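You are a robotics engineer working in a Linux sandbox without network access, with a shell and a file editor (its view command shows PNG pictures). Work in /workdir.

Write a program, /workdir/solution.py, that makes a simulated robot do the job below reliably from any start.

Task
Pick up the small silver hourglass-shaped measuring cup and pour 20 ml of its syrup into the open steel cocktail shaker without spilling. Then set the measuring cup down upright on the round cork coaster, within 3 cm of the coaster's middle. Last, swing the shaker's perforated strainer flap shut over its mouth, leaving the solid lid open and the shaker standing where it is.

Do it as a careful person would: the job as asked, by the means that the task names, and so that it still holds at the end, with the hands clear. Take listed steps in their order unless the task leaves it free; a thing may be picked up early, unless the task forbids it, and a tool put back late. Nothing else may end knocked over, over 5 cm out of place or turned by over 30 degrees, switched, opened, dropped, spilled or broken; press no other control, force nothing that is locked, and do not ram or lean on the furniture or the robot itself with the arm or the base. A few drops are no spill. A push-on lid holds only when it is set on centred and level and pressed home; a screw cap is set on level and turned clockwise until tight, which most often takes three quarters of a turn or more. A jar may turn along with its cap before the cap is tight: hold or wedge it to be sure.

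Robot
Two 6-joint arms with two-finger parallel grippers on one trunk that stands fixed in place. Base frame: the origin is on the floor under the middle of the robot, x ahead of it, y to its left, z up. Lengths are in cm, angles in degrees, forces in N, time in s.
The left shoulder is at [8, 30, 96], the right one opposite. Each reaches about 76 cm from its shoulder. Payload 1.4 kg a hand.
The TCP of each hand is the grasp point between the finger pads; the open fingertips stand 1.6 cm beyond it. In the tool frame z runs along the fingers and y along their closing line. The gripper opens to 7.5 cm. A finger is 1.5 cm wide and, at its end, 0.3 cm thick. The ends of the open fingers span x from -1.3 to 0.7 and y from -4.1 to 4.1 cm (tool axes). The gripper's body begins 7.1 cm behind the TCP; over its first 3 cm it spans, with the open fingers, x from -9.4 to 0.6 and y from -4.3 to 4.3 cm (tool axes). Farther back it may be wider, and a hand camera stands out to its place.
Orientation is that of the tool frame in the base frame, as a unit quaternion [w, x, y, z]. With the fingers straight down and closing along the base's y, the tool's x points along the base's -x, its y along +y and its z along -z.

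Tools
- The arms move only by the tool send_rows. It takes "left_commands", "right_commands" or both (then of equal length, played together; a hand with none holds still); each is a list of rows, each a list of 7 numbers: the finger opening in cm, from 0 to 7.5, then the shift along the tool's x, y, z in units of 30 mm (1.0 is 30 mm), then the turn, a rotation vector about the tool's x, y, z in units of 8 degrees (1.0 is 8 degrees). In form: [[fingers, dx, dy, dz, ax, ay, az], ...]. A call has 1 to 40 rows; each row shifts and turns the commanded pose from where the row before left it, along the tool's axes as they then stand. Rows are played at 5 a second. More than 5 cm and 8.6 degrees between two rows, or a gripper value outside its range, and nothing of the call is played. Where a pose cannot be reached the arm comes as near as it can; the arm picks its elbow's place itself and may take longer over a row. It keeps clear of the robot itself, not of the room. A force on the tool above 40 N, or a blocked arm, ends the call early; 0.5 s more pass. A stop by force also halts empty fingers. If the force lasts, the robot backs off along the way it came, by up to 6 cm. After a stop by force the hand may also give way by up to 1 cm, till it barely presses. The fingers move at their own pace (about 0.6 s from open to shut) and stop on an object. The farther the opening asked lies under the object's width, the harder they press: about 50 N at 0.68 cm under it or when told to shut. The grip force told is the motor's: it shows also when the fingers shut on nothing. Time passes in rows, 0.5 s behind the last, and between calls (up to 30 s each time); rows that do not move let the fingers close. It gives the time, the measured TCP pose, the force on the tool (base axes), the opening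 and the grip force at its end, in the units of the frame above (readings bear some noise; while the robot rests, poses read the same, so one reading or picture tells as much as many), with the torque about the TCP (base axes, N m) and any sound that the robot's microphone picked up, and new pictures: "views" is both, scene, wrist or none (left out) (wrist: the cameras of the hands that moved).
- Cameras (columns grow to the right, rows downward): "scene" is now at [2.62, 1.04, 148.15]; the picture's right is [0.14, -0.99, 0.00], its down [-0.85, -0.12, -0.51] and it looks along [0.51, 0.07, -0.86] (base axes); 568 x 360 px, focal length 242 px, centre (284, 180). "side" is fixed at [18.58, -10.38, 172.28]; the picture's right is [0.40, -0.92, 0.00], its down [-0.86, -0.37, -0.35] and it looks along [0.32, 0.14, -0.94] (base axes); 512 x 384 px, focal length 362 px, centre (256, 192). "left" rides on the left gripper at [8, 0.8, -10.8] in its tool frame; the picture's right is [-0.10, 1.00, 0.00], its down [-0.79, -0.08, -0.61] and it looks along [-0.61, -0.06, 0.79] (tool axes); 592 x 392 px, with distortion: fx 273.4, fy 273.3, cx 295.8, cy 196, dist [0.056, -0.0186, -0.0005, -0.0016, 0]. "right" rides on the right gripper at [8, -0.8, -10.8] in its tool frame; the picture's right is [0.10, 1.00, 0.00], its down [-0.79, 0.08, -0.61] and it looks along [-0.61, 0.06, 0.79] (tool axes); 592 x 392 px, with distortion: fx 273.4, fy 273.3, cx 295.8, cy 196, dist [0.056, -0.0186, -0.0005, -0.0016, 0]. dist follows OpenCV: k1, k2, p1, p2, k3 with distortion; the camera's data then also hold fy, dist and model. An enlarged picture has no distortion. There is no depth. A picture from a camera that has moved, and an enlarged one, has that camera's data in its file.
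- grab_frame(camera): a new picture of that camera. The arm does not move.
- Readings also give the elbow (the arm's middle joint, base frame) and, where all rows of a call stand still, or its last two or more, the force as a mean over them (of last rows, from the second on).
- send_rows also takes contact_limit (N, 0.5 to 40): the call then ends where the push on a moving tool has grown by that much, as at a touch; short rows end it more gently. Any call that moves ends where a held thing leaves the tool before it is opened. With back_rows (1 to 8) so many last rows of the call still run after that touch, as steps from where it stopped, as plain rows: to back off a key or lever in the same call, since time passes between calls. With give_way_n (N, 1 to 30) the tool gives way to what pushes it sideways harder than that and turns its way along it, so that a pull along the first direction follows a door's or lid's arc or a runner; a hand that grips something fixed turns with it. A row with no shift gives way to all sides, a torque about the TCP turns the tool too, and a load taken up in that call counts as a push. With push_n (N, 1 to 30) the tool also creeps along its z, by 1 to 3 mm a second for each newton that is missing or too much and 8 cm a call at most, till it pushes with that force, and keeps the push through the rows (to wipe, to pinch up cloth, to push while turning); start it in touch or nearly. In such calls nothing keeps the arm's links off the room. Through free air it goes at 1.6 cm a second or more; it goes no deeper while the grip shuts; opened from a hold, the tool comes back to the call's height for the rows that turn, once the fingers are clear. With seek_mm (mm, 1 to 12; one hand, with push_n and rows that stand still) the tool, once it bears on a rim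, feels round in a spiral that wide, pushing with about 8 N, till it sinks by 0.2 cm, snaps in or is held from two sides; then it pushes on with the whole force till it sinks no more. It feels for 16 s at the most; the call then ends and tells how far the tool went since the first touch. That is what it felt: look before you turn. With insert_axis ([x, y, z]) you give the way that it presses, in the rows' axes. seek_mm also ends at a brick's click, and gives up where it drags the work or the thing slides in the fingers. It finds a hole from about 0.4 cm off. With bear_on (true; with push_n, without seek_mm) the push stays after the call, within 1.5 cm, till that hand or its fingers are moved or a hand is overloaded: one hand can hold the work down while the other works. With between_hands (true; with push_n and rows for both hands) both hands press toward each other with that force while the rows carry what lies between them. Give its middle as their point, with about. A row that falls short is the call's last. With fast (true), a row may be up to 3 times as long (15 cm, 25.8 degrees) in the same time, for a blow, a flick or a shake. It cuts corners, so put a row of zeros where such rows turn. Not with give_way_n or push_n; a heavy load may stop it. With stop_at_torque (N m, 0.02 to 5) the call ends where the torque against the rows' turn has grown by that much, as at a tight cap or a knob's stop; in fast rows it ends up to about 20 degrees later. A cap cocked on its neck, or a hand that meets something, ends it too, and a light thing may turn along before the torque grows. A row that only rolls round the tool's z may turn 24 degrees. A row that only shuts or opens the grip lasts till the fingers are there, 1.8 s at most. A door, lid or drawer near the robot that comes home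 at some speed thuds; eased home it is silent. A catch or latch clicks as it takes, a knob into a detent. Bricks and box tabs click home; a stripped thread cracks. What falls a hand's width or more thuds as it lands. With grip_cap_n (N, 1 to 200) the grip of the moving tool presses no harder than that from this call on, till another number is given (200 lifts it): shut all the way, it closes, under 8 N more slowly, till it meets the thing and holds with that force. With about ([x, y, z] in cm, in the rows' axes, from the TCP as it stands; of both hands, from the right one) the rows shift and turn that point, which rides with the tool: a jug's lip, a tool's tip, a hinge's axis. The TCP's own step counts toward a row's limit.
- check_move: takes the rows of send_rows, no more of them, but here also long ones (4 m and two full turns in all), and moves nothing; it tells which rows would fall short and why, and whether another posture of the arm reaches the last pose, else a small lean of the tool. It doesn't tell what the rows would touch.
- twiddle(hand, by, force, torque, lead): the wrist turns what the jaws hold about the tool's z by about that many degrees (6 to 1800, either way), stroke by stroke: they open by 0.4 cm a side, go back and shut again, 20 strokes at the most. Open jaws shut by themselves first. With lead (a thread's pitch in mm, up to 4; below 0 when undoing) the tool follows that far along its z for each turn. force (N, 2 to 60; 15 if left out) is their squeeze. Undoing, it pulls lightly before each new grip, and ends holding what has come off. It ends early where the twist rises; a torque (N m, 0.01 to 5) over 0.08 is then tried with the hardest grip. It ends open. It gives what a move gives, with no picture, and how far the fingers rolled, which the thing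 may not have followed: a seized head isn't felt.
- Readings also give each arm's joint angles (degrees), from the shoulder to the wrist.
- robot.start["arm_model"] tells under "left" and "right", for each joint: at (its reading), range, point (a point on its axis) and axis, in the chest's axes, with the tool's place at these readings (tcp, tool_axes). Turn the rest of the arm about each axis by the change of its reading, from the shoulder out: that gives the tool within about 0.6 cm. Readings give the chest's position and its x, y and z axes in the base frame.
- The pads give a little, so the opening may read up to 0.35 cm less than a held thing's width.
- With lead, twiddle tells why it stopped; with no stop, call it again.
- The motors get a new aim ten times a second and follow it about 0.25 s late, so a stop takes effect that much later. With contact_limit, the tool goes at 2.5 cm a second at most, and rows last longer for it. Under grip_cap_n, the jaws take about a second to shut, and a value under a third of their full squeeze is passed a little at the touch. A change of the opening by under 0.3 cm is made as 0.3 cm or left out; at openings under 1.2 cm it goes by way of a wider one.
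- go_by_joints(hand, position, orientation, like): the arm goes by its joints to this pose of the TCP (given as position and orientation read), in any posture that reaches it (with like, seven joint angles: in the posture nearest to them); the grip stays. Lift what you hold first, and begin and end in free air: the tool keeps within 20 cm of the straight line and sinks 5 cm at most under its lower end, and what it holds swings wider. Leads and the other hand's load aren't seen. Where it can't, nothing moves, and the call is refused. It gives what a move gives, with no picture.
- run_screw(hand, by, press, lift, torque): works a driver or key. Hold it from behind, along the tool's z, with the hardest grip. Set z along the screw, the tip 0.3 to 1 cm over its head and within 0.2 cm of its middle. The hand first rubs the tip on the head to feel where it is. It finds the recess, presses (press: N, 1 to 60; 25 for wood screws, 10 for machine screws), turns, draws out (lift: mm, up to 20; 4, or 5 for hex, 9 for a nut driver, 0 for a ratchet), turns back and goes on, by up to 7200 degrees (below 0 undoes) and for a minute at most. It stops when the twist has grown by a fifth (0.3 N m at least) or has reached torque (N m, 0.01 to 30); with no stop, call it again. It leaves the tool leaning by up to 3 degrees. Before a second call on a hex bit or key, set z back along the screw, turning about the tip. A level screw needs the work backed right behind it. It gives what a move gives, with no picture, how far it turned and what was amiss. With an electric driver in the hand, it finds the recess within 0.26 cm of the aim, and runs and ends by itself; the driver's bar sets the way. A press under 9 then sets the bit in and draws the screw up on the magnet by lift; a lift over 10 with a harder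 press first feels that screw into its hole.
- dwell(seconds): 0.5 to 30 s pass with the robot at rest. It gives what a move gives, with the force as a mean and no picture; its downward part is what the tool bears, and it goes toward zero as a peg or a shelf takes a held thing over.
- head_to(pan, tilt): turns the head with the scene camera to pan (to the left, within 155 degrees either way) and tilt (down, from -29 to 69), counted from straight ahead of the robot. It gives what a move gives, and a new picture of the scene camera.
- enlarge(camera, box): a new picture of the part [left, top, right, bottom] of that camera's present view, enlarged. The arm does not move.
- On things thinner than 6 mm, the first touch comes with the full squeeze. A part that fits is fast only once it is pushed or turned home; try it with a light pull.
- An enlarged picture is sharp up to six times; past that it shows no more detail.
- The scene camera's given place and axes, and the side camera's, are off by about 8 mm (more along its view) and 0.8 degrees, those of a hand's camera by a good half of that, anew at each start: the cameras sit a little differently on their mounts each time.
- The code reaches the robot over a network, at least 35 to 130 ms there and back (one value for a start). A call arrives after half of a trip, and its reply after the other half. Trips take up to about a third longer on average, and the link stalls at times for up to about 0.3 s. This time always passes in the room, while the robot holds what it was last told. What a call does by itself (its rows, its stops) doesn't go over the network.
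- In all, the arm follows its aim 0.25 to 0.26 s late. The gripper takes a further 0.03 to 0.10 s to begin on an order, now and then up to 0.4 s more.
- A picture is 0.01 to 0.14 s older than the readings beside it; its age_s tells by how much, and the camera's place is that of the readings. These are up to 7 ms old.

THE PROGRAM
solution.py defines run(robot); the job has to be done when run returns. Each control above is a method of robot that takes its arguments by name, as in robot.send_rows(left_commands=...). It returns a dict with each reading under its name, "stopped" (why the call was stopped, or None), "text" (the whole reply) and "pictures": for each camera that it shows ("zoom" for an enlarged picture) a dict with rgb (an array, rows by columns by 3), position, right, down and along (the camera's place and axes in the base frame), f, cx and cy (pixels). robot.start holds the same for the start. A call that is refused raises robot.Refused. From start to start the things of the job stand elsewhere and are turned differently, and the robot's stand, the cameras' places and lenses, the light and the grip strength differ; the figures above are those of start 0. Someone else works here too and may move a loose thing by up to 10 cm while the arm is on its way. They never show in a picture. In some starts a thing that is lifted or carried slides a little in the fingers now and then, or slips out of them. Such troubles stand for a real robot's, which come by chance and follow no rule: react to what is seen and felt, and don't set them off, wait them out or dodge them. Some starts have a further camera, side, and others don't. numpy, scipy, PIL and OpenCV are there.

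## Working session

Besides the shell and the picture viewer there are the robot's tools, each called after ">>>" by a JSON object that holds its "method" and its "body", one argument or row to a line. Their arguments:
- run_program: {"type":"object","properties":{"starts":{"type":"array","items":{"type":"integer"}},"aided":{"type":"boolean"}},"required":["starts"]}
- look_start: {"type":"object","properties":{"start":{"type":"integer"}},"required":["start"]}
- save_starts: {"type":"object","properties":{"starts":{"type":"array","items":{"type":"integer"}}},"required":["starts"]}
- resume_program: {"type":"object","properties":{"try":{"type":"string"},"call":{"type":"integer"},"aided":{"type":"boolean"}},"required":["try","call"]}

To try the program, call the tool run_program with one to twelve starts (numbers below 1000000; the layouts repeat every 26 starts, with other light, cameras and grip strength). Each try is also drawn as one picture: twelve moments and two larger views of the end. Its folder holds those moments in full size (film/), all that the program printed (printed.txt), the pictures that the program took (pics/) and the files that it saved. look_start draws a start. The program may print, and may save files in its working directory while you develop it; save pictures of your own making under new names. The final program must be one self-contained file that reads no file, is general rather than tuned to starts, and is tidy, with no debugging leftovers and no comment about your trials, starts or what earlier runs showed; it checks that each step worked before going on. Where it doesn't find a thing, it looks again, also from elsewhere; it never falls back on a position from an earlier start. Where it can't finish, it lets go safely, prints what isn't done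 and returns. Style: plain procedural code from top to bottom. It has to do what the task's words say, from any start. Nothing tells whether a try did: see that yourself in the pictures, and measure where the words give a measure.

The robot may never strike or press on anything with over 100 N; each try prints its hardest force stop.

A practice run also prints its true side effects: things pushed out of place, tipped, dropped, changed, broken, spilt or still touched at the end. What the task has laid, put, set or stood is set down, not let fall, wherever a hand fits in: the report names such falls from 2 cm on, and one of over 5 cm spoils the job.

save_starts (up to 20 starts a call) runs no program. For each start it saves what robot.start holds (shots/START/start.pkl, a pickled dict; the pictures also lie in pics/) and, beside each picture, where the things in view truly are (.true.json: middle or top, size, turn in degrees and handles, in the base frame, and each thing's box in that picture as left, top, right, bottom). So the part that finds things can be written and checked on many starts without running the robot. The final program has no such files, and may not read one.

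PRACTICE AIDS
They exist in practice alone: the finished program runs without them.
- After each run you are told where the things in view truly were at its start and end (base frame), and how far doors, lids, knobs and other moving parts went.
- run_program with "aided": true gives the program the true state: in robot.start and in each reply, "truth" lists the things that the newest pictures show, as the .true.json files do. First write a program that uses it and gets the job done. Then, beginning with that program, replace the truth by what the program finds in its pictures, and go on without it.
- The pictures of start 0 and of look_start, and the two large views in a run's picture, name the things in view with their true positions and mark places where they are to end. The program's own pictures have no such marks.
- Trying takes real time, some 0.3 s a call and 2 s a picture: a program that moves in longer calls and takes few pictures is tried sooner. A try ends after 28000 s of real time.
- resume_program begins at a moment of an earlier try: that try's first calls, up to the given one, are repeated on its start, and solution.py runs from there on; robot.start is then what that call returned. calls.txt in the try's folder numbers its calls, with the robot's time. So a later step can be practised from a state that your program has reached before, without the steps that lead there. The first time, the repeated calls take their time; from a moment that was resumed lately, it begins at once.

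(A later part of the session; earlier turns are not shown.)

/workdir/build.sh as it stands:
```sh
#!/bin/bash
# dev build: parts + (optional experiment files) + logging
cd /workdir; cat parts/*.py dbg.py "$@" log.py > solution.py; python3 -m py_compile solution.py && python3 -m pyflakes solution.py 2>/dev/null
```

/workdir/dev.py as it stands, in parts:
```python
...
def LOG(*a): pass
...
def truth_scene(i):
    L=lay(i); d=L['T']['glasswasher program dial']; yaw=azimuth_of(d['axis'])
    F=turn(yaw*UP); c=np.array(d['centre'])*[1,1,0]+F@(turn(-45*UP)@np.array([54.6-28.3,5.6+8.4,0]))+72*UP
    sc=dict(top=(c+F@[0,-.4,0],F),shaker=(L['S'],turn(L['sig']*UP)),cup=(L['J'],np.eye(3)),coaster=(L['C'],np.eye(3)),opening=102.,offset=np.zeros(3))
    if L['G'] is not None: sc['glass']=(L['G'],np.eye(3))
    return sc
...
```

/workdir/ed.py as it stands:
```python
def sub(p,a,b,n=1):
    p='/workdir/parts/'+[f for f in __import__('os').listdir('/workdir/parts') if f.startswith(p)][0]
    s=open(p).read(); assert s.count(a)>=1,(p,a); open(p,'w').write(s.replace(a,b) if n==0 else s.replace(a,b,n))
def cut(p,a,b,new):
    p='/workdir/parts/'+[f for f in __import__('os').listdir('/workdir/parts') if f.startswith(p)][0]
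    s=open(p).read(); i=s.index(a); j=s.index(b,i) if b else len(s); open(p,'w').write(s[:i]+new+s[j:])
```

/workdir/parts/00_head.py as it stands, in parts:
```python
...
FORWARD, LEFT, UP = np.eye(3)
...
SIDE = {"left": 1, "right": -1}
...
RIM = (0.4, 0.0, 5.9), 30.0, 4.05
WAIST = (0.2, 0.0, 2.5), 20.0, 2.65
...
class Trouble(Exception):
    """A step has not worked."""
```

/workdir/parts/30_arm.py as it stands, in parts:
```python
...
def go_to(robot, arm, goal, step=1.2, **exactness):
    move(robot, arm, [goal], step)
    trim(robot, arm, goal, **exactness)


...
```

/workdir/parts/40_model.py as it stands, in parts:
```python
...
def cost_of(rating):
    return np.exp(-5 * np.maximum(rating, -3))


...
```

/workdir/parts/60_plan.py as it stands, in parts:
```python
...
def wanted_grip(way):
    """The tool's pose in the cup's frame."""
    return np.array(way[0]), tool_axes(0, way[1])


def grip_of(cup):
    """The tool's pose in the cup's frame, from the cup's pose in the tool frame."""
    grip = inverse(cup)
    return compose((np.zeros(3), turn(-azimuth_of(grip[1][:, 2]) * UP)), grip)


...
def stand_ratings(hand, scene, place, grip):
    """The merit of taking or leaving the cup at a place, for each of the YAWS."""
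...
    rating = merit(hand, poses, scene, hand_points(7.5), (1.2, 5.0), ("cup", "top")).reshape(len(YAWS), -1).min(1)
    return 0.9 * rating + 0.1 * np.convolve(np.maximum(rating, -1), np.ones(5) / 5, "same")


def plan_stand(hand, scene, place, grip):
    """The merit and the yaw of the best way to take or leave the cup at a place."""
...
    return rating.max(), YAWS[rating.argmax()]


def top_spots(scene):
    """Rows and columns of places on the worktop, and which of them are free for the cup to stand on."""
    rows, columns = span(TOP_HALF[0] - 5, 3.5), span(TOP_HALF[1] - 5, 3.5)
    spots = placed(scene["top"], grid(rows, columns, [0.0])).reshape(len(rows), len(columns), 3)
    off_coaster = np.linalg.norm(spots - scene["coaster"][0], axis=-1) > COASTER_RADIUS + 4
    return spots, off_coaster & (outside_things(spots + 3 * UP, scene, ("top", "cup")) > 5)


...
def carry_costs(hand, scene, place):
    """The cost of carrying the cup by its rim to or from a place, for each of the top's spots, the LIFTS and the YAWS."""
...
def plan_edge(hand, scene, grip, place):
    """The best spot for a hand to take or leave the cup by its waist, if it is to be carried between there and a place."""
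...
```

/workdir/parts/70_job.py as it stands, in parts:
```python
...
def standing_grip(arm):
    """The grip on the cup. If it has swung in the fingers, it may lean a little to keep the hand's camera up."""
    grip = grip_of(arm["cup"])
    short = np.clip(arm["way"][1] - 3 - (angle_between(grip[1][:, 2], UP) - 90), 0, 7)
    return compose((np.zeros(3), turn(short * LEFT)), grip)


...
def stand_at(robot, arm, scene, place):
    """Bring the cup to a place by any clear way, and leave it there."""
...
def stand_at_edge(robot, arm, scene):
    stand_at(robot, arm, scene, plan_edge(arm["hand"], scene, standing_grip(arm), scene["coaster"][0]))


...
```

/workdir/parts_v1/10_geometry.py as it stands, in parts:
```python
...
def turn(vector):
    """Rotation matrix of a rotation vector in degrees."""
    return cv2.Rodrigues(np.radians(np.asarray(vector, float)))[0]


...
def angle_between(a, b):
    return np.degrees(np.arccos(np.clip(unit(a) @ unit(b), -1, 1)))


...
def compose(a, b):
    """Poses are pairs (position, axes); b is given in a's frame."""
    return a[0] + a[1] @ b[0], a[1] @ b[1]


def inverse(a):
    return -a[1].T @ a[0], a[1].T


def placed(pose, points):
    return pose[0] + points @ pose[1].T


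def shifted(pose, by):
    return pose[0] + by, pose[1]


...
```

```bash
cd /workdir && cat parts/60_plan.py
```

```text
# ---------------------------------------------------------------- planning


def wanted_grip(way):
    """The tool's pose in the cup's frame."""
    return np.array(way[0]), tool_axes(0, way[1])


def grip_of(cup):
    """The tool's pose in the cup's frame, from the cup's pose in the tool frame."""
    grip = inverse(cup)
    return compose((np.zeros(3), turn(-azimuth_of(grip[1][:, 2]) * UP)), grip)


def beside(foot, grip, yaw, back=0.0, up=0.0):
    """The tool's pose at a standing cup, drawn back and raised."""
    return compose(foot, compose((np.zeros(3), turn(yaw * UP)), shifted(grip, [-back, 0, up])))


def stand_ratings(hand, scene, place, grip):
    """The merit of taking or leaving the cup at a place, for each of the YAWS."""
    poses = [beside((place, np.eye(3)), grip, yaw, *offset) for yaw in YAWS for offset in ((0, 0), *STAND_OFF, (0, 7))]
    rating = merit(hand, poses, scene, hand_points(7.5), (1.2, 5.0), ("cup", "top")).reshape(len(YAWS), -1).min(1)
    return 0.9 * rating + 0.1 * np.convolve(np.maximum(rating, -1), np.ones(5) / 5, "same")


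def plan_stand(hand, scene, place, grip):
    """The merit and the yaw of the best way to take or leave the cup at a place."""
    rating = stand_ratings(hand, scene, place, grip)
    return rating.max(), YAWS[rating.argmax()]


def top_spots(scene):
    """Rows and columns of places on the worktop, and which of them are free for the cup to stand on."""
    rows, columns = span(TOP_HALF[0] - 5, 3.5), span(TOP_HALF[1] - 5, 3.5)
    spots = placed(scene["top"], grid(rows, columns, [0.0])).reshape(len(rows), len(columns), 3)
    off_coaster = np.linalg.norm(spots - scene["coaster"][0], axis=-1) > COASTER_RADIUS + 4
    return spots, off_coaster & (outside_things(spots + 3 * UP, scene, ("top", "cup")) > 5)


def nearest(spots, place):
    return np.unravel_index(np.linalg.norm(spots - place, axis=-1).argmin(), spots.shape[:-1])


def carry_costs(hand, scene, place):
    """The cost of carrying the cup by its rim to or from a place, for each of the top's spots, the LIFTS and the YAWS."""
    spots, grip = top_spots(scene)[0], wanted_grip(RIM)
    turned = [beside(ORIGIN, grip, yaw, 0, lift) for lift in LIFTS for yaw in YAWS]
    poses = [shifted(pose, spot) for spot in spots.reshape(-1, 3) for pose in turned]
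    rating = merit(hand, poses, scene, hand_points(RIM[2], inverse(grip)), (1.5, 6.0), ("cup", "top"))
    toll = cost_of(rating).reshape(*spots.shape[:2], len(LIFTS), len(YAWS)) + 0.4 * np.arange(len(LIFTS))[:, None] ** 0.5
    total = np.full(toll.shape, np.inf)
    total[nearest(spots, place)][0] = 3 * cost_of(stand_ratings(hand, scene, place, grip))
    for _ in range(30):
        total = np.minimum(total, toll + grey_erosion(total, structure=-CARRY_EFFORT.reshape(3, 3, 3, 3), mode="nearest"))
    return total


def plan_carry(hand, scene, start, goal):
    """The cost and the stops, as (place, lift, yaw), of the best way to carry the cup by its rim, low over the top."""
    spots, total = top_spots(scene)[0], carry_costs(hand, scene, goal)
    costs = total[nearest(spots, start)][0] + 3 * cost_of(stand_ratings(hand, scene, start, wanted_grip(RIM)))
    states = [(*nearest(spots, start), 0, costs.argmin())]
    while True:
        nearby = np.clip(states[-1] + CARRY_STEPS, 0, np.array(total.shape) - 1)
        onward = total[tuple(nearby.T)] + CARRY_EFFORT
        if onward.min() >= total[states[-1]]:
            break
        states.append(tuple(nearby[onward.argmin()]))
    stops = [(spots[state[:2]], LIFTS[state[2]], YAWS[state[3]]) for state in states]
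    return costs.min(), [(start, *stops[0][1:]), *stops[1:-1], (goal, *stops[-1][1:])]


def plan_edge(hand, scene, grip, place):
    """The best spot for a hand to take or leave the cup by its waist, if it is to be carried between there and a place."""
    spots, free = top_spots(scene)
    carrying, options = {other: carry_costs(other, scene, place)[:, :, 0] for other in SIDE}, []
    for index in map(tuple, np.argwhere(free)):
        rating = plan_stand(hand, scene, spots[index], grip)[0]
        if rating > -0.1:
            onward = [carrying[other][index] + 3 * cost_of(stand_ratings(other, scene, spots[index], wanted_grip(RIM))) for other in SIDE]
            options.append((6 * cost_of(rating) + np.min(onward), index))
    if not options:
        raise Trouble("there is no room for the cup near the worktop's edge")
    LOG("edge", min(options)[0], placed(inverse(scene["top"]), spots[min(options)[1]]))
    return spots[min(options)[1]]


def pouring(shaker, grip, yaw, side, tilt, height):
    """The tool's pose with the cup tipped toward one side of the hand, its lip at a height over the shaker's mouth."""
    way = yaw + side
    R = turn(tilt * heading(way + 90)) @ turn(yaw * UP)
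    lip = height * UP - 0.7 * heading(way) - np.interp(tilt, POUR_TILTS[:2], [2.0, 0.0]) * heading(yaw)
    foot = lip - R @ (CUP_R[-1] * heading(side) + CUP_HEIGHT * UP)
    return compose((shaker[0], leaning_to(shaker[1][:, 2])), compose((foot, R), grip))


def plan_pour(hand, scene, grip):
    """The merit of the best way to pour, low and to the side, as (yaw, side, heights at POUR_TILTS)."""
    facing = azimuth_of(scene["shaker"][0] - [6, 30 * SIDE[hand], 0])
    options = grid(facing + span(60, 10), [-120, -105, -90, -75, -60, -45, 45, 60, 75, 90, 105, 120])
    heights = np.arange(4.0, 16.1, 1.0)
    poses = [pouring(scene["shaker"], grip, *option, tilt, 0) for tilt in POUR_TILTS for option in options]
    poses = [shifted(pose, height * UP) for height in heights for pose in poses]
    rating = merit(hand, poses, scene, hand_points(WAIST[2], inverse(grip)), (1.0, 3.0), ("cup",))
    rating = rating.reshape(len(heights), len(POUR_TILTS), len(options))
    rating[:, 1:] = np.minimum(rating[:, 1:], np.pad(rating, ((0, 1), (0, 0), (0, 0)), "edge")[1:, :-1])
    cost = cost_of(rating) + 0.012 * heights[:, None, None] * np.sign(POUR_TILTS - 1)[:, None]
    for t in range(len(POUR_TILTS) - 2, -1, -1):
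        cost[:, t] += minimum_filter(cost[:, t + 1], (3, 1), mode="nearest")
    h, k = np.unravel_index((cost[:, 0] + 0.006 * np.abs(np.abs(options[:, 1]) - 90)).argmin(), cost[:, 0].shape)
    steps = [h]
    for t in range(1, len(POUR_TILTS)):
        steps.append(min(np.clip(steps[-1] + np.array([0, -1, 1]), 0, len(heights) - 1), key=lambda h: cost[h, t, k]))
    return min(rating[h, t, k] for t, h in enumerate(steps)), (*options[k], heights[steps])


def plan_view(arm, scene, target, pitches, near):
    """A pose close to another, or pitched down from it, from which the hand's camera sees the target points well."""
    view = masked(moved_camera(arm["view"], arm["seat"]), ORIGIN, in_the_way(arm))
    rays = ray_of(view, grid([0.22, 0.5, 0.78], [0.17, 0.3, 0.45]) * size_of(view))
    spots = np.vstack([view["position"] + distance * rays for distance in (17, 21, 26, 32)])
    across = heading(azimuth_of(near[1][:, 2]) + 90)
    axes = [turn(yaw * UP) @ turn(pitch * across) @ near[1] for yaw in span(60, 15) for pitch in pitches]
    poses = [(target.mean(0) - R @ spot, R) for R in axes for spot in spots]
    seen = np.array([placed(inverse(pose), target) for pose in poses])
    shown = in_view(view, seen, 25).mean(1)
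    away = [np.linalg.norm(p - near[0]) + np.linalg.norm(turn_between(R, near[1])) / 4 for p, R in poses]
    rating = merit(arm["hand"], poses, scene, hand_points(arm["width"], arm["cup"]), (2.0, 6.0))
    k = (np.minimum(rating, 0.5 + 0.3 * rating) + 2 * np.minimum(rating, 0) + 1.5 * shown - 0.012 * np.array(away)).argmax()
    if rating[k] < 0:
        raise Trouble("the hand finds no place to look from")
    return poses[k]


def plan_clearing(hand, scene, pose):
    """A pose in free air, from which the shut fingers come straight to a pose near the shaker."""
    back = -pose[1][:, 2]
    ways = unit(grid([0, 0.5, 1], [0, 1], [-1, 0, 1])[3:] @ np.array([UP, back, unit(np.cross(UP, back))]))
    poses = [shifted(pose, way * distance) for way in ways for distance in (1.5, 3, 4.5, 6)]
    cost = cost_of(merit(hand, poses, scene, hand_points(0), (0.3, 3.5)))
    return poses[4 * cost.reshape(-1, 4).sum(1).argmin() + 3]


def plan_route(arm, scene, goal):
    """The merit and the waypoints of a clear way from where the hand is to a goal."""
    start, hand = arm["pose"], arm["hand"]
    shoulder = np.array([6, 30 * SIDE[hand], 0])

    def aside(pose, height, back):
        return shifted(pose, max(height - pose[0][2], 0) * UP - back * heading(azimuth_of(pose[0] - shoulder)))

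    routes = [[goal]]
    for height, first, second in grid([0, 88, 94, 100, 106], [0, 7, 14], [0, 7, 14]):
        routes.append([aside(start, height, first), aside(goal, height, second), goal])
    halfway = start[1] @ turn(turn_between(start[1], goal[1]) / 2)
    for hub in grid([34, 42], SIDE[hand] * np.array([2, 14, 26]), [96, 103, 110]):
        routes.append([aside(start, start[0][2] + 4, 0), (hub, halfway), aside(goal, goal[0][2] + 4, 0), goal])
    paths = [sum((between(a, b, 2.0, 9.0) for a, b in zip([start] + route, route)), []) for route in routes]
    rating = merit(hand, [start] + sum(paths, []), scene, hand_points(arm["width"], arm["cup"]), (1.2, 5.5))
    parts = np.split(rating[1:] - min(rating[0], rating[-1], 0), np.cumsum([len(path) for path in paths])[:-1])
    k = np.argmax([3 * part.min() - 0.1 * (1 - part).sum() - 0.02 * len(part) for part in parts])
    return parts[k].min(), routes[k]


def pushing(shaker, R, spots, opening):
    """For shut fingers with axes R: the TCP places at which they touch the strainer from outside, at spots on it."""
    hinge, up, normal, axis = flap_frame(0, opening)
    origin, F = compose(shaker, (hinge, np.stack([up, axis, normal], 1)))
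    tip = np.array([0.2, 0, 1.5])
    fingers = (finger_points(0, 0.4)[np.abs(finger_points(0, 0.4)[:, 2]) < 3.4] - tip) @ R.transpose(0, 2, 1) @ F
    u, s, w = np.moveaxis(fingers[:, None] + spots[:, None], -1, 0)
    on_tab = (np.abs(u - 8.2) < 1.3) & (np.abs(s) < 0.9)
    lift = np.where(on_tab, 0.25 - w, np.where(np.hypot(u - HINGE_RADIUS, s) < 3.2, -w, -9)).max(-1)
    return (origin + (spots + lift[..., None] * UP) @ F.T - (R @ tip)[:, None]).reshape(-1, 3), F[:, 2]


def push_costs(hand, scene, R, opening):
    """For each of the axes at each of the PUSH_SPOTS: the places and costs of touching the strainer, and of standing off it."""
    axes, now = np.repeat(R, len(PUSH_SPOTS), 0), dict(scene, opening=opening)
    touching, normal = pushing(scene["shaker"], R, PUSH_SPOTS * [1, 1, 0], opening)
    hooking = axes[:, :, 2] @ normal
    slant = np.minimum((0.9 - hooking) / 0.7, (opening / 40 - 0.1 - hooking) / 0.5)
    places = touching, touching + 1.7 * unit(normal - np.maximum(hooking, 0)[:, None] * axes[:, :, 2])
    usable, costs = slant > -0.1, []
    for p in places:
        poses, rating = list(zip(p[usable], axes[usable])), np.full(len(p), -3.0)
        if poses:
            rating[usable] = np.minimum(merit(hand, poses, now, body_points(), (0.3, 2.8)),
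                                        merit(hand, poses, now, finger_points(0), (0.3, 2.8), ("strainer", "tin")))
        usable = rating > -0.3
        costs.append(cost_of(np.minimum(rating, slant)) + np.tile(PUSH_SPOTS[:, 2], len(R)))
    return places, costs


def plan_push(hand, scene):
    """The cost and the poses of the best stroke toward shutting the strainer; the first and last stand off it.

    The hand may turn a little from stop to stop. The stroke ends early where starting afresh is easier than going on.
    """
    facing = azimuth_of(scene["shaker"][0] - [6, 30 * SIDE[hand], 0])
    ranges = facing + span(60, 10), [7, 11, 16, 22, 29, 37, 46, 56, 67], span(75, 25)
    R = np.array([tool_axes(*angles) for angles in grid(*ranges)])
    shape = (*map(len, ranges), len(PUSH_SPOTS))
    stops = [push_costs(hand, scene, R, angle) for angle in np.linspace(scene["opening"], 0, int(scene["opening"] / 11) + 2)]
    touch, off = np.moveaxis(np.reshape([costs for _, costs in stops], (len(stops), 2, *shape)), 1, 0)
    changes = grid([-1, 0, 1], [-1, 0, 1], [-1, 0, 1], [0])
    effort = 0.05 * np.abs(changes).sum(1)
    going_on, ending = [np.full(shape, np.inf)], [touch[-1] + off[-1]]
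    for k in range(len(stops) - 2, -1, -1):
        rest = np.minimum(going_on[0], ending[0])
        going_on.insert(0, touch[k] + grey_erosion(rest, structure=-effort.reshape(3, 3, 3, 1), mode="nearest"))
        ending.insert(0, touch[k] + off[k] + 1.0 + (off[k] + going_on[0]).min())
    total = off[0] + going_on[0]
    states = [np.unravel_index(total.argmin(), shape)]
    for k in range(1, len(stops)):
        nearby = np.clip(states[-1] + changes, 0, np.array(shape) - 1)
        states.append(tuple(nearby[(np.minimum(going_on[k], ending[k])[tuple(nearby.T)] + effort).argmin()]))
        if ending[k][states[-1]] < going_on[k][states[-1]]:
            break
    picks = [np.ravel_multi_index(state, shape) for state in states]
    visits = [(0, 1)] + [(k, 0) for k in range(len(picks))] + [(len(picks) - 1, 1)]
    poses = [(stops[k][0][standing_off][picks[k]], R[picks[k] // len(PUSH_SPOTS)]) for k, standing_off in visits]
    global DBG; DBG=(np.array([-np.log(1e-9+stops[k][1][o][picks[k]]-PUSH_SPOTS[states[k][3],2])/5 for k,o in visits]),[''.join('%x'%x for x in s) for s in states])
    return total.min(), poses, scene["opening"] * (1 - (len(picks) - 1) / (len(stops) - 1))
```

```bash
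cd /workdir && cat parts/70_job.py; cat dbg.py log.py ed.py dev.py t31.py
```

```text
# ---------------------------------------------------------------- the steps of the job


def travel(robot, arm, scene, goal):
    rating, route = plan_route(arm, scene, goal)
    LOG("route", rating, len(route), goal)
    if rating < -0.1:
        raise Trouble(f"the {arm['hand']} hand has no clear way")
    arm["lead"], arm["way_back"] = ORIGIN, []
    move(robot, arm, route, step=3.0 if arm["cup"] is None else 2.0)


def park(robot, arm, scene):
    if np.linalg.norm(arm["pose"][0] - parked(arm["hand"])[0]) > 3:
        travel(robot, arm, scene, parked(arm["hand"]))


def standing(scene):
    return [name for name in THINGS if name in scene]


def find_things(robot, arms, scene):
    """Find the things with the head's camera and, where that fails for those of the job, from each hand."""
    missing = {"shaker", "coaster", "cup"} - set(look_over(robot, scene, ["shaker", "coaster", "cup", "glass"]))
    for arm in arms.values():
        if missing:
            lookout = parked(arm["hand"])[0] + 14 * UP
            toward = scene["top"][0] - lookout
            move(robot, arm, [(lookout, parked(arm["hand"])[1]), (lookout, tool_axes(azimuth_of(toward), 75))])
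            for name in missing:
                scene.pop(name, None)
            missing -= set(survey(lambda points: hand_picture(robot, arm, points), scene, missing))
            move(robot, arm, [(lookout, parked(arm["hand"])[1]), parked(arm["hand"])])
    if missing:
        raise Trouble(f"can't find the {' or the '.join(missing)}")


def undisturbed(robot, scene, names):
    """Check that nobody has moved the things. Gives the names of those that the head's camera sees."""
    found = look_over(robot, dict(scene), names)
    for name, distance in found.items():
        if distance > 2.0:
            raise Trouble(f"the {name} has been moved")
    return found


def confirm(robot, arm, scene, name):
    """On arriving before a thing: see that all stands as planned, and take its exact place from the hand."""
    undisturbed(robot, scene, standing(scene))
    if not sight(robot, arm, scene, name, 4.0):
        raise Trouble(f"the hand's camera doesn't find the {name}")


def pick_up(robot, arm, scene, way, yaw):
    def at_cup(*offset):
        return beside(scene["cup"], wanted_grip(way), yaw, *offset)

    set_fingers(robot, arm, 7.5)
    travel(robot, arm, scene, at_cup(*STAND_OFF[-1]))
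    confirm(robot, arm, scene, "cup")
    for k in 1, 0:
        arm["way_back"] = [at_cup(*offset) for offset in STAND_OFF[k:]]
        go_to(robot, arm, at_cup(*STAND_OFF[k]), within=0.35, angle=1.5)
        if not sight(robot, arm, scene, "cup", 1.5):
            raise Trouble("the cup has gone from before the fingers")
    go_to(robot, arm, at_cup(), 0.8, within=0.2, angle=1.2)
    set_fingers(robot, arm, 0.0, 8, grip_cap_n=GRIP_FORCE)
    if abs(arm["width"] - way[2]) > 0.5:
        set_fingers(robot, arm, 7.5)
        raise Trouble("the fingers haven't closed on the cup as they should")
    lifted, cup = at_cup(0, LIFTS[0]), scene.pop("cup")
    arm.update(cup=compose(inverse(arm["pose"]), cup), way=way, held_width=arm["width"], lean=cup[1][:, 2] @ turn(yaw * UP),
               way_back=[])
    go_to(robot, arm, lifted, 0.8, within=0.4, angle=1.5)
    check_grip(robot, arm)


def upright(arm, place, yaw):
    """The pose of a cup that stands at a place, in the terms of this hand's readings."""
    return place, leaning_to(turn(yaw * UP) @ arm["lean"])


def standing_grip(arm):
    """The grip on the cup. If it has swung in the fingers, it may lean a little to keep the hand's camera up."""
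    grip = grip_of(arm["cup"])
    short = np.clip(arm["way"][1] - 3 - (angle_between(grip[1][:, 2], UP) - 90), 0, 7)
    return compose((np.zeros(3), turn(short * LEFT)), grip)


def holding_over(arm, place, yaw, lift):
    return beside(upright(arm, place, yaw), standing_grip(arm), yaw, 0, lift)


def set_down(robot, arm, scene, place, yaw):
    """Lower the cup, which is held over a place, till it stands; let go and draw back."""
    go_to(robot, arm, holding_over(arm, place, yaw, LIFTS[0] - 0.4), within=0.4)
    press_down(robot, arm, holding_over(arm, place, yaw, 0)[0][2])
    scene["cup"], grip = upright(arm, compose(arm["pose"], arm["cup"])[0], yaw), standing_grip(arm)
    arm.update(cup=None, way_back=[beside(scene["cup"], grip, yaw, *offset) for offset in STAND_OFF])
    set_fingers(robot, arm, 7.5)
    back_out(robot, arm)
    park(robot, arm, scene)


def back_out(robot, arm):
    way_back, arm["way_back"] = arm["way_back"], []
    if way_back:
        move(robot, arm, way_back, 1.2, 4.0)


def stand_at(robot, arm, scene, place):
    """Bring the cup to a place by any clear way, and leave it there."""
    rating, yaw = plan_stand(arm["hand"], scene, place, standing_grip(arm))
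    if rating < -0.1:
        raise Trouble("the place for the cup is out of reach")
    travel(robot, arm, scene, holding_over(arm, place, yaw, 7))
    check_grip(robot, arm)
    undisturbed(robot, scene, standing(scene))
    set_down(robot, arm, scene, place, yaw)


def shift_cup(robot, arms, scene, goal):
    """Move the standing cup to another place. Held by its rim, it goes low over the top, so that it can't fall far."""
    plans = {hand: plan_carry(hand, scene, scene["cup"][0], goal) for hand in SIDE}
    hand = min(plans, key=lambda hand: plans[hand][0])
    (cost, stops), arm, offset = plans[hand], arms[hand], scene["offset"]
    LOG("carry", hand, cost, len(stops), max(stop[1] for stop in stops), stops[0][2], stops[-1][2])
    if cost > 40:
        raise Trouble("there is no clear way for the cup")
    pick_up(robot, arm, scene, RIM, stops[0][2])
    for k, (place, lift, yaw) in enumerate(stops[1:], 2):
        place = place + scene["offset"] - offset
        go_to(robot, arm, holding_over(arm, place, yaw, lift), 1.0, within=0.6, angle=2.0)
        check_grip(robot, arm)
        if grip_of(arm["cup"])[0][2] > RIM[0][2] + 1.5:
            raise Trouble("the cup slides in the fingers")
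        if k % 3 == (len(stops) - 2) % 3:
            undisturbed(robot, scene, standing(scene))
    set_down(robot, arm, scene, place, yaw)
    find_things(robot, arms, scene)


def cup_content(robot, scene, most):
    """The syrup in the standing cup, in ml and no more than given, as the head's camera sees it; None if it doesn't show."""
    volumes, cup = [], scene["cup"]
    for _ in range(3):
        pic = head_picture(robot, scene, round_about("cup", cup[0]))
        cup, quality = locate(pic, cup_outline, cup, 0.5, 0.5, [0.5, 0.5, 0.01])
        level, strength = syrup_level(pic, cup, np.interp(most, VOLUMES, LEVELS))
        LOG("level", level, strength, quality, pic, cup_outline, cup)
        if quality > 0.4 and strength > 0.2:
            volumes.append(np.interp(level, LEVELS, VOLUMES))
    return np.median(volumes) if volumes else None


def tipped(arm, scene, plan, tilt):
    yaw, side, heights = plan
    return pouring(scene["shaker"], grip_of(arm["cup"]), yaw, side, tilt, np.interp(tilt, POUR_TILTS, heights))


def pour(robot, arm, scene, tilt):
    """Tip the cup over the shaker's mouth up to a tilt, as the hand's camera measures it against the shaker."""
    plan = plan_pour(arm["hand"], scene, grip_of(arm["cup"]))[1]
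    target = placed(scene["shaker"], shaker_outline(np.array([0, 0, 50.0]))[0][::6])
    travel(robot, arm, scene, plan_view(arm, scene, target, [0], tipped(arm, scene, plan, 0)))
    check_grip(robot, arm)
    confirm(robot, arm, scene, "shaker")
    rating, plan = plan_pour(arm["hand"], scene, grip_of(arm["cup"]))
    LOG("pour", rating, np.hstack(plan))
    if rating < -0.15:
        raise Trouble("the shaker is out of reach")
    travel(robot, arm, scene, tipped(arm, scene, plan, 0))
    check_grip(robot, arm)
    now = 0
    for stop, angle in (POUR_TILTS[1], 4.0), (40, 1.5), (tilt - 8, 1.5), (tilt - 1.5, 1.2):
        arm["way_back"] = [tipped(arm, scene, plan, t) for t in np.linspace(now, 0, 6)]
        move(robot, arm, [tipped(arm, scene, plan, t) for t in np.linspace(now, stop, 5)[1:]], 0.8, angle)
        now = stop
        seen_from_above = stop == POUR_TILTS[1] and undisturbed(robot, scene, ["shaker"])
        check_grip(robot, arm)
        if not (sight(robot, arm, scene, "shaker", 2.0) or seen_from_above or stop > POUR_TILTS[1]):
            raise Trouble("the shaker doesn't show under the cup")
        go_to(robot, arm, tipped(arm, scene, plan, now), within=0.5, angle=1.5)
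        LOG("tilt", now, angle_between(compose(arm["pose"], arm["cup"])[1][:, 2], scene["shaker"][1][:, 2]))
    go_to(robot, arm, tipped(arm, scene, plan, tilt), within=0.6, angle=0.7)
    play(robot, arm, [arm["aim"]] * 20)
    check_grip(robot, arm)
    LOG("tilt", tilt, angle_between(compose(arm["pose"], arm["cup"])[1][:, 2], scene["shaker"][1][:, 2]))
    move(robot, arm, [tipped(arm, scene, plan, t) for t in np.linspace(tilt, 0, 8)[1:]], 1.2, 4.0)
    arm["way_back"] = []


def read_opening(robot, scene):
    """Measure the strainer's angle with the head's camera."""
    pic = head_picture(robot, scene, ball(scene["shaker"][0] + 2 * UP, 10))
    shaker, _ = locate(pic, outline_of(scene, "shaker"), scene["shaker"], 1.0, 1.0, [1, 1, 2])
    angle, score = strainer_angle(pic, shaker)
    LOG("opening", angle, score, pic, lambda eye: shaker_outline(eye, angle), shaker)
    scene["opening"] = angle


def push_strainer(robot, arms, scene):
    """One stroke of the shut fingers that swings the strainer toward the mouth."""
    plans = {hand: plan_push(hand, scene) for hand in SIDE}
    hand = min(plans, key=lambda hand: plans[hand][0])
    arm = arms[hand]
    set_fingers(robot, arm, 0.0, 6)
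    target = placed(scene["shaker"], shaker_outline(np.array([0, 0, 50.0]), scene["opening"])[0][::6])
    travel(robot, arm, scene, plan_view(arm, scene, target, [0, 10, 20], plans[hand][1][0]))
    confirm(robot, arm, scene, "shaker")
    cost, poses, end = plan_push(hand, scene)
    LOG("push", hand, cost, end, *DBG)
    if cost > 25:
        raise Trouble("the strainer is out of reach")
    poses = [plan_clearing(hand, scene, poses[0]), *poses, plan_clearing(hand, dict(scene, opening=end), poses[-1])]
    stroke = [compose(inverse(scene["shaker"]), pose) for pose in poses]
    travel(robot, arm, scene, poses[0])
    trim(robot, arm, poses[0], 0.4)
    seen_from_above = undisturbed(robot, scene, ["shaker"])
    if not (sight(robot, arm, scene, "shaker", 1.5) or seen_from_above):
        raise Trouble("the shaker has gone from before the fingers")
    poses = [compose(scene["shaker"], pose) for pose in stroke]
    for k, pose in enumerate(poses[1:-2], 1):
        arm["way_back"] = poses[:k][::-1]
        go_to(robot, arm, pose, 0.8, within=0.35, angle=2.0)
    if end == 0:
        press_down(robot, arm, poses[-3][0][2])
    scene["opening"], arm["way_back"] = end, []
    move(robot, arm, poses[-2:], step=0.8)
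    park(robot, arm, scene)


def stand_at_edge(robot, arm, scene):
    stand_at(robot, arm, scene, plan_edge(arm["hand"], scene, standing_grip(arm), scene["coaster"][0]))


def take_by_waist(robot, arms, scene):
    """Pick the cup up with a hand that can pour from it, after moving it near the worktop's edge if need be."""
    grip = wanted_grip(WAIST)
    hand = max(SIDE, key=lambda hand: min(plan_pour(hand, scene, grip)[0], 0.1) + 0.01 * SIDE[hand])
    if plan_stand(hand, scene, scene["cup"][0], grip)[0] < 0.2:
        shift_cup(robot, arms, scene, plan_edge(hand, scene, grip, scene["cup"][0]))
    rating, yaw = plan_stand(hand, scene, scene["cup"][0], grip)
    LOG("waist", hand, rating, yaw)
    if rating < -0.1:
        raise Trouble("the cup's waist is out of reach")
    pick_up(robot, arms[hand], scene, WAIST, yaw)
    return arms[hand]


def pour_dose(robot, arms, scene, job):
    """Pour till the cup has lost the dose. Each further pour tips it farther, by what is still missing."""
    for _ in range(4):
        content = cup_content(robot, scene, job["keep"] + 7 if "aim" in job else VOLUMES[-1])
        LOG("content", content, job)
        if content is None and "aim" not in job:
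            shift_cup(robot, arms, scene, plan_edge("left", scene, wanted_grip(WAIST), scene["cup"][0]))
            continue
        if content is None or content < job.setdefault("keep", content - DOSE) + 1.5:
            return
        aim = job["aim"] - 0.8 * (content - job["keep"]) if "aim" in job else job["keep"]
        arm = take_by_waist(robot, arms, scene)
        pour(robot, arm, scene, np.interp(aim, KEPT, KEPT_TILTS))
        job["aim"] = aim
        stand_at_edge(robot, arm, scene)
        find_things(robot, arms, scene)
    raise Trouble("the dose isn't reached")


def off_centre(scene):
    return np.linalg.norm((scene["cup"][0] - scene["coaster"][0])[:2])


def leave_cup(robot, arms, scene, job):
    for _ in range(3):
        if off_centre(scene) > 2.0:
            shift_cup(robot, arms, scene, scene["coaster"][0])
    if off_centre(scene) > 2.0:
        raise Trouble("the cup stands off the coaster's middle")


def shut_strainer(robot, arms, scene, job):
    read_opening(robot, scene)
    for _ in range(3):
        if scene["opening"] > 3:
            push_strainer(robot, arms, scene)
            read_opening(robot, scene)
    if scene["opening"] > 3:
        raise Trouble("the strainer still stands open")


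def recover(robot, arms, scene):
    """After a trouble: back out of any tight place, stand the cup on the worktop and clear the view."""
    for arm in arms.values():
        if arm["cup"] is not None and arm["width"] < LOST_WIDTH:
            arm.update(cup=None, way_back=arm["way_back"] or [shifted(arm["pose"], 6 * UP)])
        back_out(robot, arm)
        if arm["cup"] is not None:
            look_over(robot, scene, standing(scene))
            if arm["way"] == WAIST:
                stand_at_edge(robot, arm, scene)
            else:
                spots, free = top_spots(scene)
                place, yaw = spots[free][nearest(spots[free], placed(arm["pose"], arm["cup"][0]))], azimuth_of(arm["pose"][1][:, 2])
                move(robot, arm, [shifted(arm["pose"], LIFTS[0] * UP)], step=0.8)
                set_down(robot, arm, scene, place, yaw)
        park(robot, arm, scene)


def run(robot):
    arms = {hand: new_arm(robot, hand) for hand in SIDE}
    steps = [(pour_dose, "pouring 20 ml"), (leave_cup, "setting the cup on the coaster"), (shut_strainer, "shutting the strainer")]
    scene, job = None, {}
    for attempts_left in range(10, -1, -1):
        try:
            if scene is None:
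                for hand, arm in arms.items():
                    move(robot, arm, [parked(hand)], step=3.0)
                scene = find_top(robot)
            elif "shaker" in scene:
                recover(robot, arms, scene)
            if attempts_left < 2:
                break
            find_things(robot, arms, scene)
            while steps:
                steps[0][0](robot, arms, scene, job)
                steps.pop(0)
            print("Done.")
            return
        except (Trouble, robot.Refused) as trouble:
            print(f"Trouble: {trouble}")
            LOG("TROUBLE", trouble)
    print("Not done:", ", ".join(text for _, text in steps))
def truth(r,name):
    for t in r.get('truth',[]):
        if t['name']==name: return t
def true_shaker(r):
    t=truth(r,'left cocktail shaker'); return np.array(t['centre'])*[1,1,0]-1.55*heading(t['yaw']+90)+87.8*UP,t['yaw']+40
def draw(pic,sets,scale=1,gamma=.7):
    im=cv2.resize((255*(pic['rgb'][:,:,::-1]/255.)**gamma).astype(np.uint8),None,fx=scale,fy=scale,interpolation=cv2.INTER_CUBIC)
    for P,c in sets:
        for u in (project(pic,P)+.5)*scale-.5:
            if abs(u).max()<1e4: cv2.circle(im,(int(u[0]*16),int(u[1]*16)),12,c,-1,cv2.LINE_AA,4)
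    return im
def load(f):
    import json
    d={k:(np.array(v) if isinstance(v,list) else v) for k,v in json.load(open(f[:-4]+'.json')).items()}
    d['rgb']=cv2.imread(f)[:,:,::-1].copy(); return d
def show(pic,outline,pose,name,n=[0]):
    n[0]+=1; cv2.imwrite(f'fit{n[0]:02d}_{name}.png',draw(pic,[(outline_at(pic,outline,pose)[0],(0,255,0))]))

import time as _time
_LOG={'n':0,'t':0,'truth':{},'f':None}
def LOG(kind,*a):
    if _LOG['f'] is None: _LOG['f']=open('log.txt','w'); np.set_printoptions(precision=2,suppress=True,linewidth=200)
    a=list(a)
    if kind=='prior': _LOG['prior']=a; return
    if kind=='rows':
        hand,n,r=a; _LOG['t']=r['time']; _LOG['reply']=r
        extra=[l for l in r['text'].split('\n') if 'reach' in l or 'heard' in l]
        a=[hand[0],n,np.array(r[hand+'_position']),'F',np.array(r[hand+'_contact_force']),'w',r[hand+'_gripper_width'],'q',np.array(r[hand+'_joint angles']).round(),r['stopped'] or '',*extra]
    elif len(a)>=3 and isinstance(a[-3],dict) and 'rgb' in a[-3]:
        pic,outline,pose=a[-3:]; _LOG['n']+=1; a=a[:-3]+['lean',np.degrees(pose[1][:2,2]),'#%d'%_LOG['n']]
        im=draw(pic,[(outline_at(pic,outline,pose)[0],(0,255,0))])
        if 'mask' in pic: im[pic['mask']>0,2]=np.minimum(im[pic['mask']>0,2].astype(int)+50,255)
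        cv2.imwrite(f"fit{_LOG['n']:02d}_{kind}.jpg",im)
        import pickle,gzip; pickle.dump(({k:v for k,v in pic.items() if isinstance(k,str) and k!='gradient'},pose,_LOG.get('prior'),dict(_LOG['truth']),_LOG.get('reply',{}).get('time')),gzip.open(f"{kind}{_LOG['n']:02d}.pkl.gz",'wb',1))
    f=lambda x: f'{x:.2f}' if isinstance(x,(float,np.floating)) else (f'{x[0]} z{x[1][:,2]}' if isinstance(x,tuple) and len(x)==2 and np.shape(x[1])==(3,3) else str(x))
    print(f"{_LOG['t']:.0f}",kind,*map(f,a),file=_LOG['f'],flush=True)
_run=run
def run(robot):
    enlarge=robot.enlarge
    def spy(**k):
        r=enlarge(**k)
        for t in r.get('truth',[]): _LOG['truth'][t['name']]=t
        j=truth(r,'jigger')
        if j and k['camera']!='scene': LOG('   true cup',j['centre'],j['tilt'])
        return r
    try: robot.enlarge=spy
    except Exception as e: print('no spy',e)
    t=_time.time(); _run(robot); print('real',round(_time.time()-t),'s')
def sub(p,a,b,n=1):
    p='/workdir/parts/'+[f for f in __import__('os').listdir('/workdir/parts') if f.startswith(p)][0]
    s=open(p).read(); assert s.count(a)>=1,(p,a); open(p,'w').write(s.replace(a,b) if n==0 else s.replace(a,b,n))
def cut(p,a,b,new):
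    p='/workdir/parts/'+[f for f in __import__('os').listdir('/workdir/parts') if f.startswith(p)][0]
    s=open(p).read(); i=s.index(a); j=s.index(b,i) if b else len(s); open(p,'w').write(s[:i]+new+s[j:])
import glob,json,time,pickle,sys
exec(''.join(open(f).read() for f in sorted(glob.glob('parts/*.py'))))
exec(open('dbg.py').read())
def LOG(*a): pass
from layouts import lay
from mont import mont
def truth_scene(i):
    L=lay(i); d=L['T']['glasswasher program dial']; yaw=azimuth_of(d['axis'])
    F=turn(yaw*UP); c=np.array(d['centre'])*[1,1,0]+F@(turn(-45*UP)@np.array([54.6-28.3,5.6+8.4,0]))+72*UP
    sc=dict(top=(c+F@[0,-.4,0],F),shaker=(L['S'],turn(L['sig']*UP)),cup=(L['J'],np.eye(3)),coaster=(L['C'],np.eye(3)),opening=102.,offset=np.zeros(3))
    if L['G'] is not None: sc['glass']=(L['G'],np.eye(3))
    return sc
np.set_printoptions(precision=2,suppress=True,linewidth=170)
from dev import *
import dev
for i in map(int,sys.argv[1:]):
    sc=truth_scene(i); print(i,end=' '); sc.pop('cup')
    for sw in 0,8,15,20:
        arm=dict(cup=inverse(compose((2*UP,turn(-sw*LEFT)),shifted(wanted_grip(WAIST),-2*UP))),way=WAIST)
        r,p=plan_pour('left',sc,grip_of(arm['cup'])); print('| %d: pour %.2f s%d h%d-%d'%(sw,r,p[1],p[2][2],p[2][-2]),end=' ')
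        try:
            e=plan_edge('left',sc,standing_grip(arm),sc['coaster'][0]); print(placed(inverse(sc['top']),e)[:2].round(),'%.2f'%plan_stand('left',sc,e,standing_grip(arm))[0],end=' ')
        except Trouble: print('NONE',end=' ')
    print(flush=True)
```

```bash
cd /workdir && export OMP_NUM_THREADS=1 && python3 - <<'E'
from ed import *
sub('70','''    """The grip on the cup. If it has swung in the fingers, it may lean a little to keep the hand's camera up."""
    grip = grip_of(arm["cup"])
    short = np.clip(arm["way"][1] - 3 - (angle_between(grip[1][:, 2], UP) - 90), 0, 7)''','''    """The grip on the cup. If it has swung in the fingers, it may lean a little to keep the hand's camera up."""
    grip = grip_of(arm["cup"])
    short = np.clip(arm["way"][1] - 3 - (angle_between(grip[1][:, 2], UP) - 90), 0, arm["most_lean"])''')
sub('70','''               way_back=[])
    go_to(robot, arm, lifted''','''               most_lean=7, way_back=[])
    go_to(robot, arm, lifted''')
cut('70','def stand_at_edge','def take_by_waist','''def stand_at_edge(robot, arm, scene):
    """Leave the cup, which is held by its waist, near the worktop's edge; it leans no more than it must for that."""
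    for most_lean in 7, 11, 15:
        arm["most_lean"] = most_lean
        options = edge_spots(arm["hand"], scene, standing_grip(arm), scene["coaster"][0])
        if options and options[0][0] < 12:
            break
    stand_at(robot, arm, scene, best_spot(options))


''')
cut('60','def plan_edge','def pouring','''def edge_spots(hand, scene, grip, place):
    """Costs and spots, the best first, for a hand to take or leave the cup by its waist, on its way from or to a place."""
    spots, free = top_spots(scene)
    carrying, options = {other: carry_costs(other, scene, place)[:, :, 0] for other in SIDE}, []
    for index in map(tuple, np.argwhere(free)):
        rating = plan_stand(hand, scene, spots[index], grip)[0]
        if rating > -0.1:
            onward = [carrying[other][index] + 3 * cost_of(stand_ratings(other, scene, spots[index], wanted_grip(RIM))) for other in SIDE]
            options.append((6 * cost_of(rating) + np.min(onward), spots[index]))
    return sorted(options, key=lambda option: option[0])


def best_spot(options):
    if not options:
        raise Trouble("there is no room for the cup near the worktop's edge")
    LOG("edge", *options[0])
    return options[0][1]


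''')
sub('70','plan_edge(hand, scene, grip, scene["cup"][0])','best_spot(edge_spots(hand, scene, grip, scene["cup"][0]))')
sub('70','plan_edge("left", scene, wanted_grip(WAIST), scene["cup"][0])','best_spot(edge_spots("left", scene, wanted_grip(WAIST), scene["cup"][0]))')
E
cat > t32.py <<'E'
from dev import *
for i in map(int,sys.argv[1:]):
    sc=truth_scene(i); print(i,end=' '); sc.pop('cup')
    for sw in 0,15,20:
      for ml in (7,11,15) if sw else (7,):
        arm=dict(cup=inverse(compose((2*UP,turn(-sw*LEFT)),shifted(wanted_grip(WAIST),-2*UP))),way=WAIST,most_lean=ml)
        t=time.time();o=edge_spots('left',sc,standing_grip(arm),sc['coaster'][0])
        print('| %d/%d'%(sw,ml), '%.1f'%o[0][0] if o else None, placed(inverse(sc['top']),o[0][1])[:2].round() if o else '',end=' ')
    print('%.1fs'%(time.time()-t),flush=True)
E
python3 t32.py 6 5 18 21 3 19; ./build.sh
```

```text
6 | 0/7 2.2 [ 0. 18.] | 15/7 None  | 15/11 3.6 [ 0. 18.] | 15/15 3.1 [-4. 18.] | 20/7 None  | 20/11 None  | 20/15 4.5 [ 0. 18.] 1.7s
5 | 0/7 3.5 [-21.  18.] | 15/7 5.7 [18. 18.] | 15/11 5.3 [18. 18.] | 15/15 5.2 [18. 18.] | 20/7 7.0 [18. 18.] | 20/11 6.1 [18. 18.] | 20/15 5.5 [18. 18.] 1.6s
18 | 0/7 3.6 [-21. -10.] | 15/7 10.3 [-4. 18.] | 15/11 7.2 [-21. -10.] | 15/15 5.6 [-21. -10.] | 20/7 287.2 [18. 18.] | 20/11 10.3 [-4. 18.] | 20/15 8.9 [-10.  18.] 1.8s
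21 | 0/7 2.5 [-21.  -4.] | 15/7 20.1 [-11.  18.] | 15/11 7.3 [-21.  -4.] | 15/15 5.7 [-21.  -4.] | 20/7 22.9 [18. 18.] | 20/11 22.9 [18. 18.] | 20/15 9.2 [-14.  17.] 1.7s
3 | 0/7 1.6 [-21.  -7.] | 15/7 4.1 [-4. 18.] | 15/11 2.8 [-7. 18.] | 15/15 2.6 [-7. 18.] | 20/7 6.0 [18. 18.] | 20/11 5.1 [-4. 18.] | 20/15 3.3 [-7. 18.] 1.8s
19 | 0/7 1.6 [-21.  -7.] | 15/7 3.2 [ 0. 18.] | 15/11 2.8 [ 0. 18.] | 15/15 2.6 [-7. 18.] | 20/7 4.9 [ 4. 18.] | 20/11 3.6 [ 0. 18.] | 20/15 3.0 [ 0. 18.] 1.7s
```

```bash
cd /workdir && sed -i 's/options\[0\]\[0\] < 12/options[0][0] < 6/' parts/70_job.py && ./build.sh
```

```text
(no output)
```

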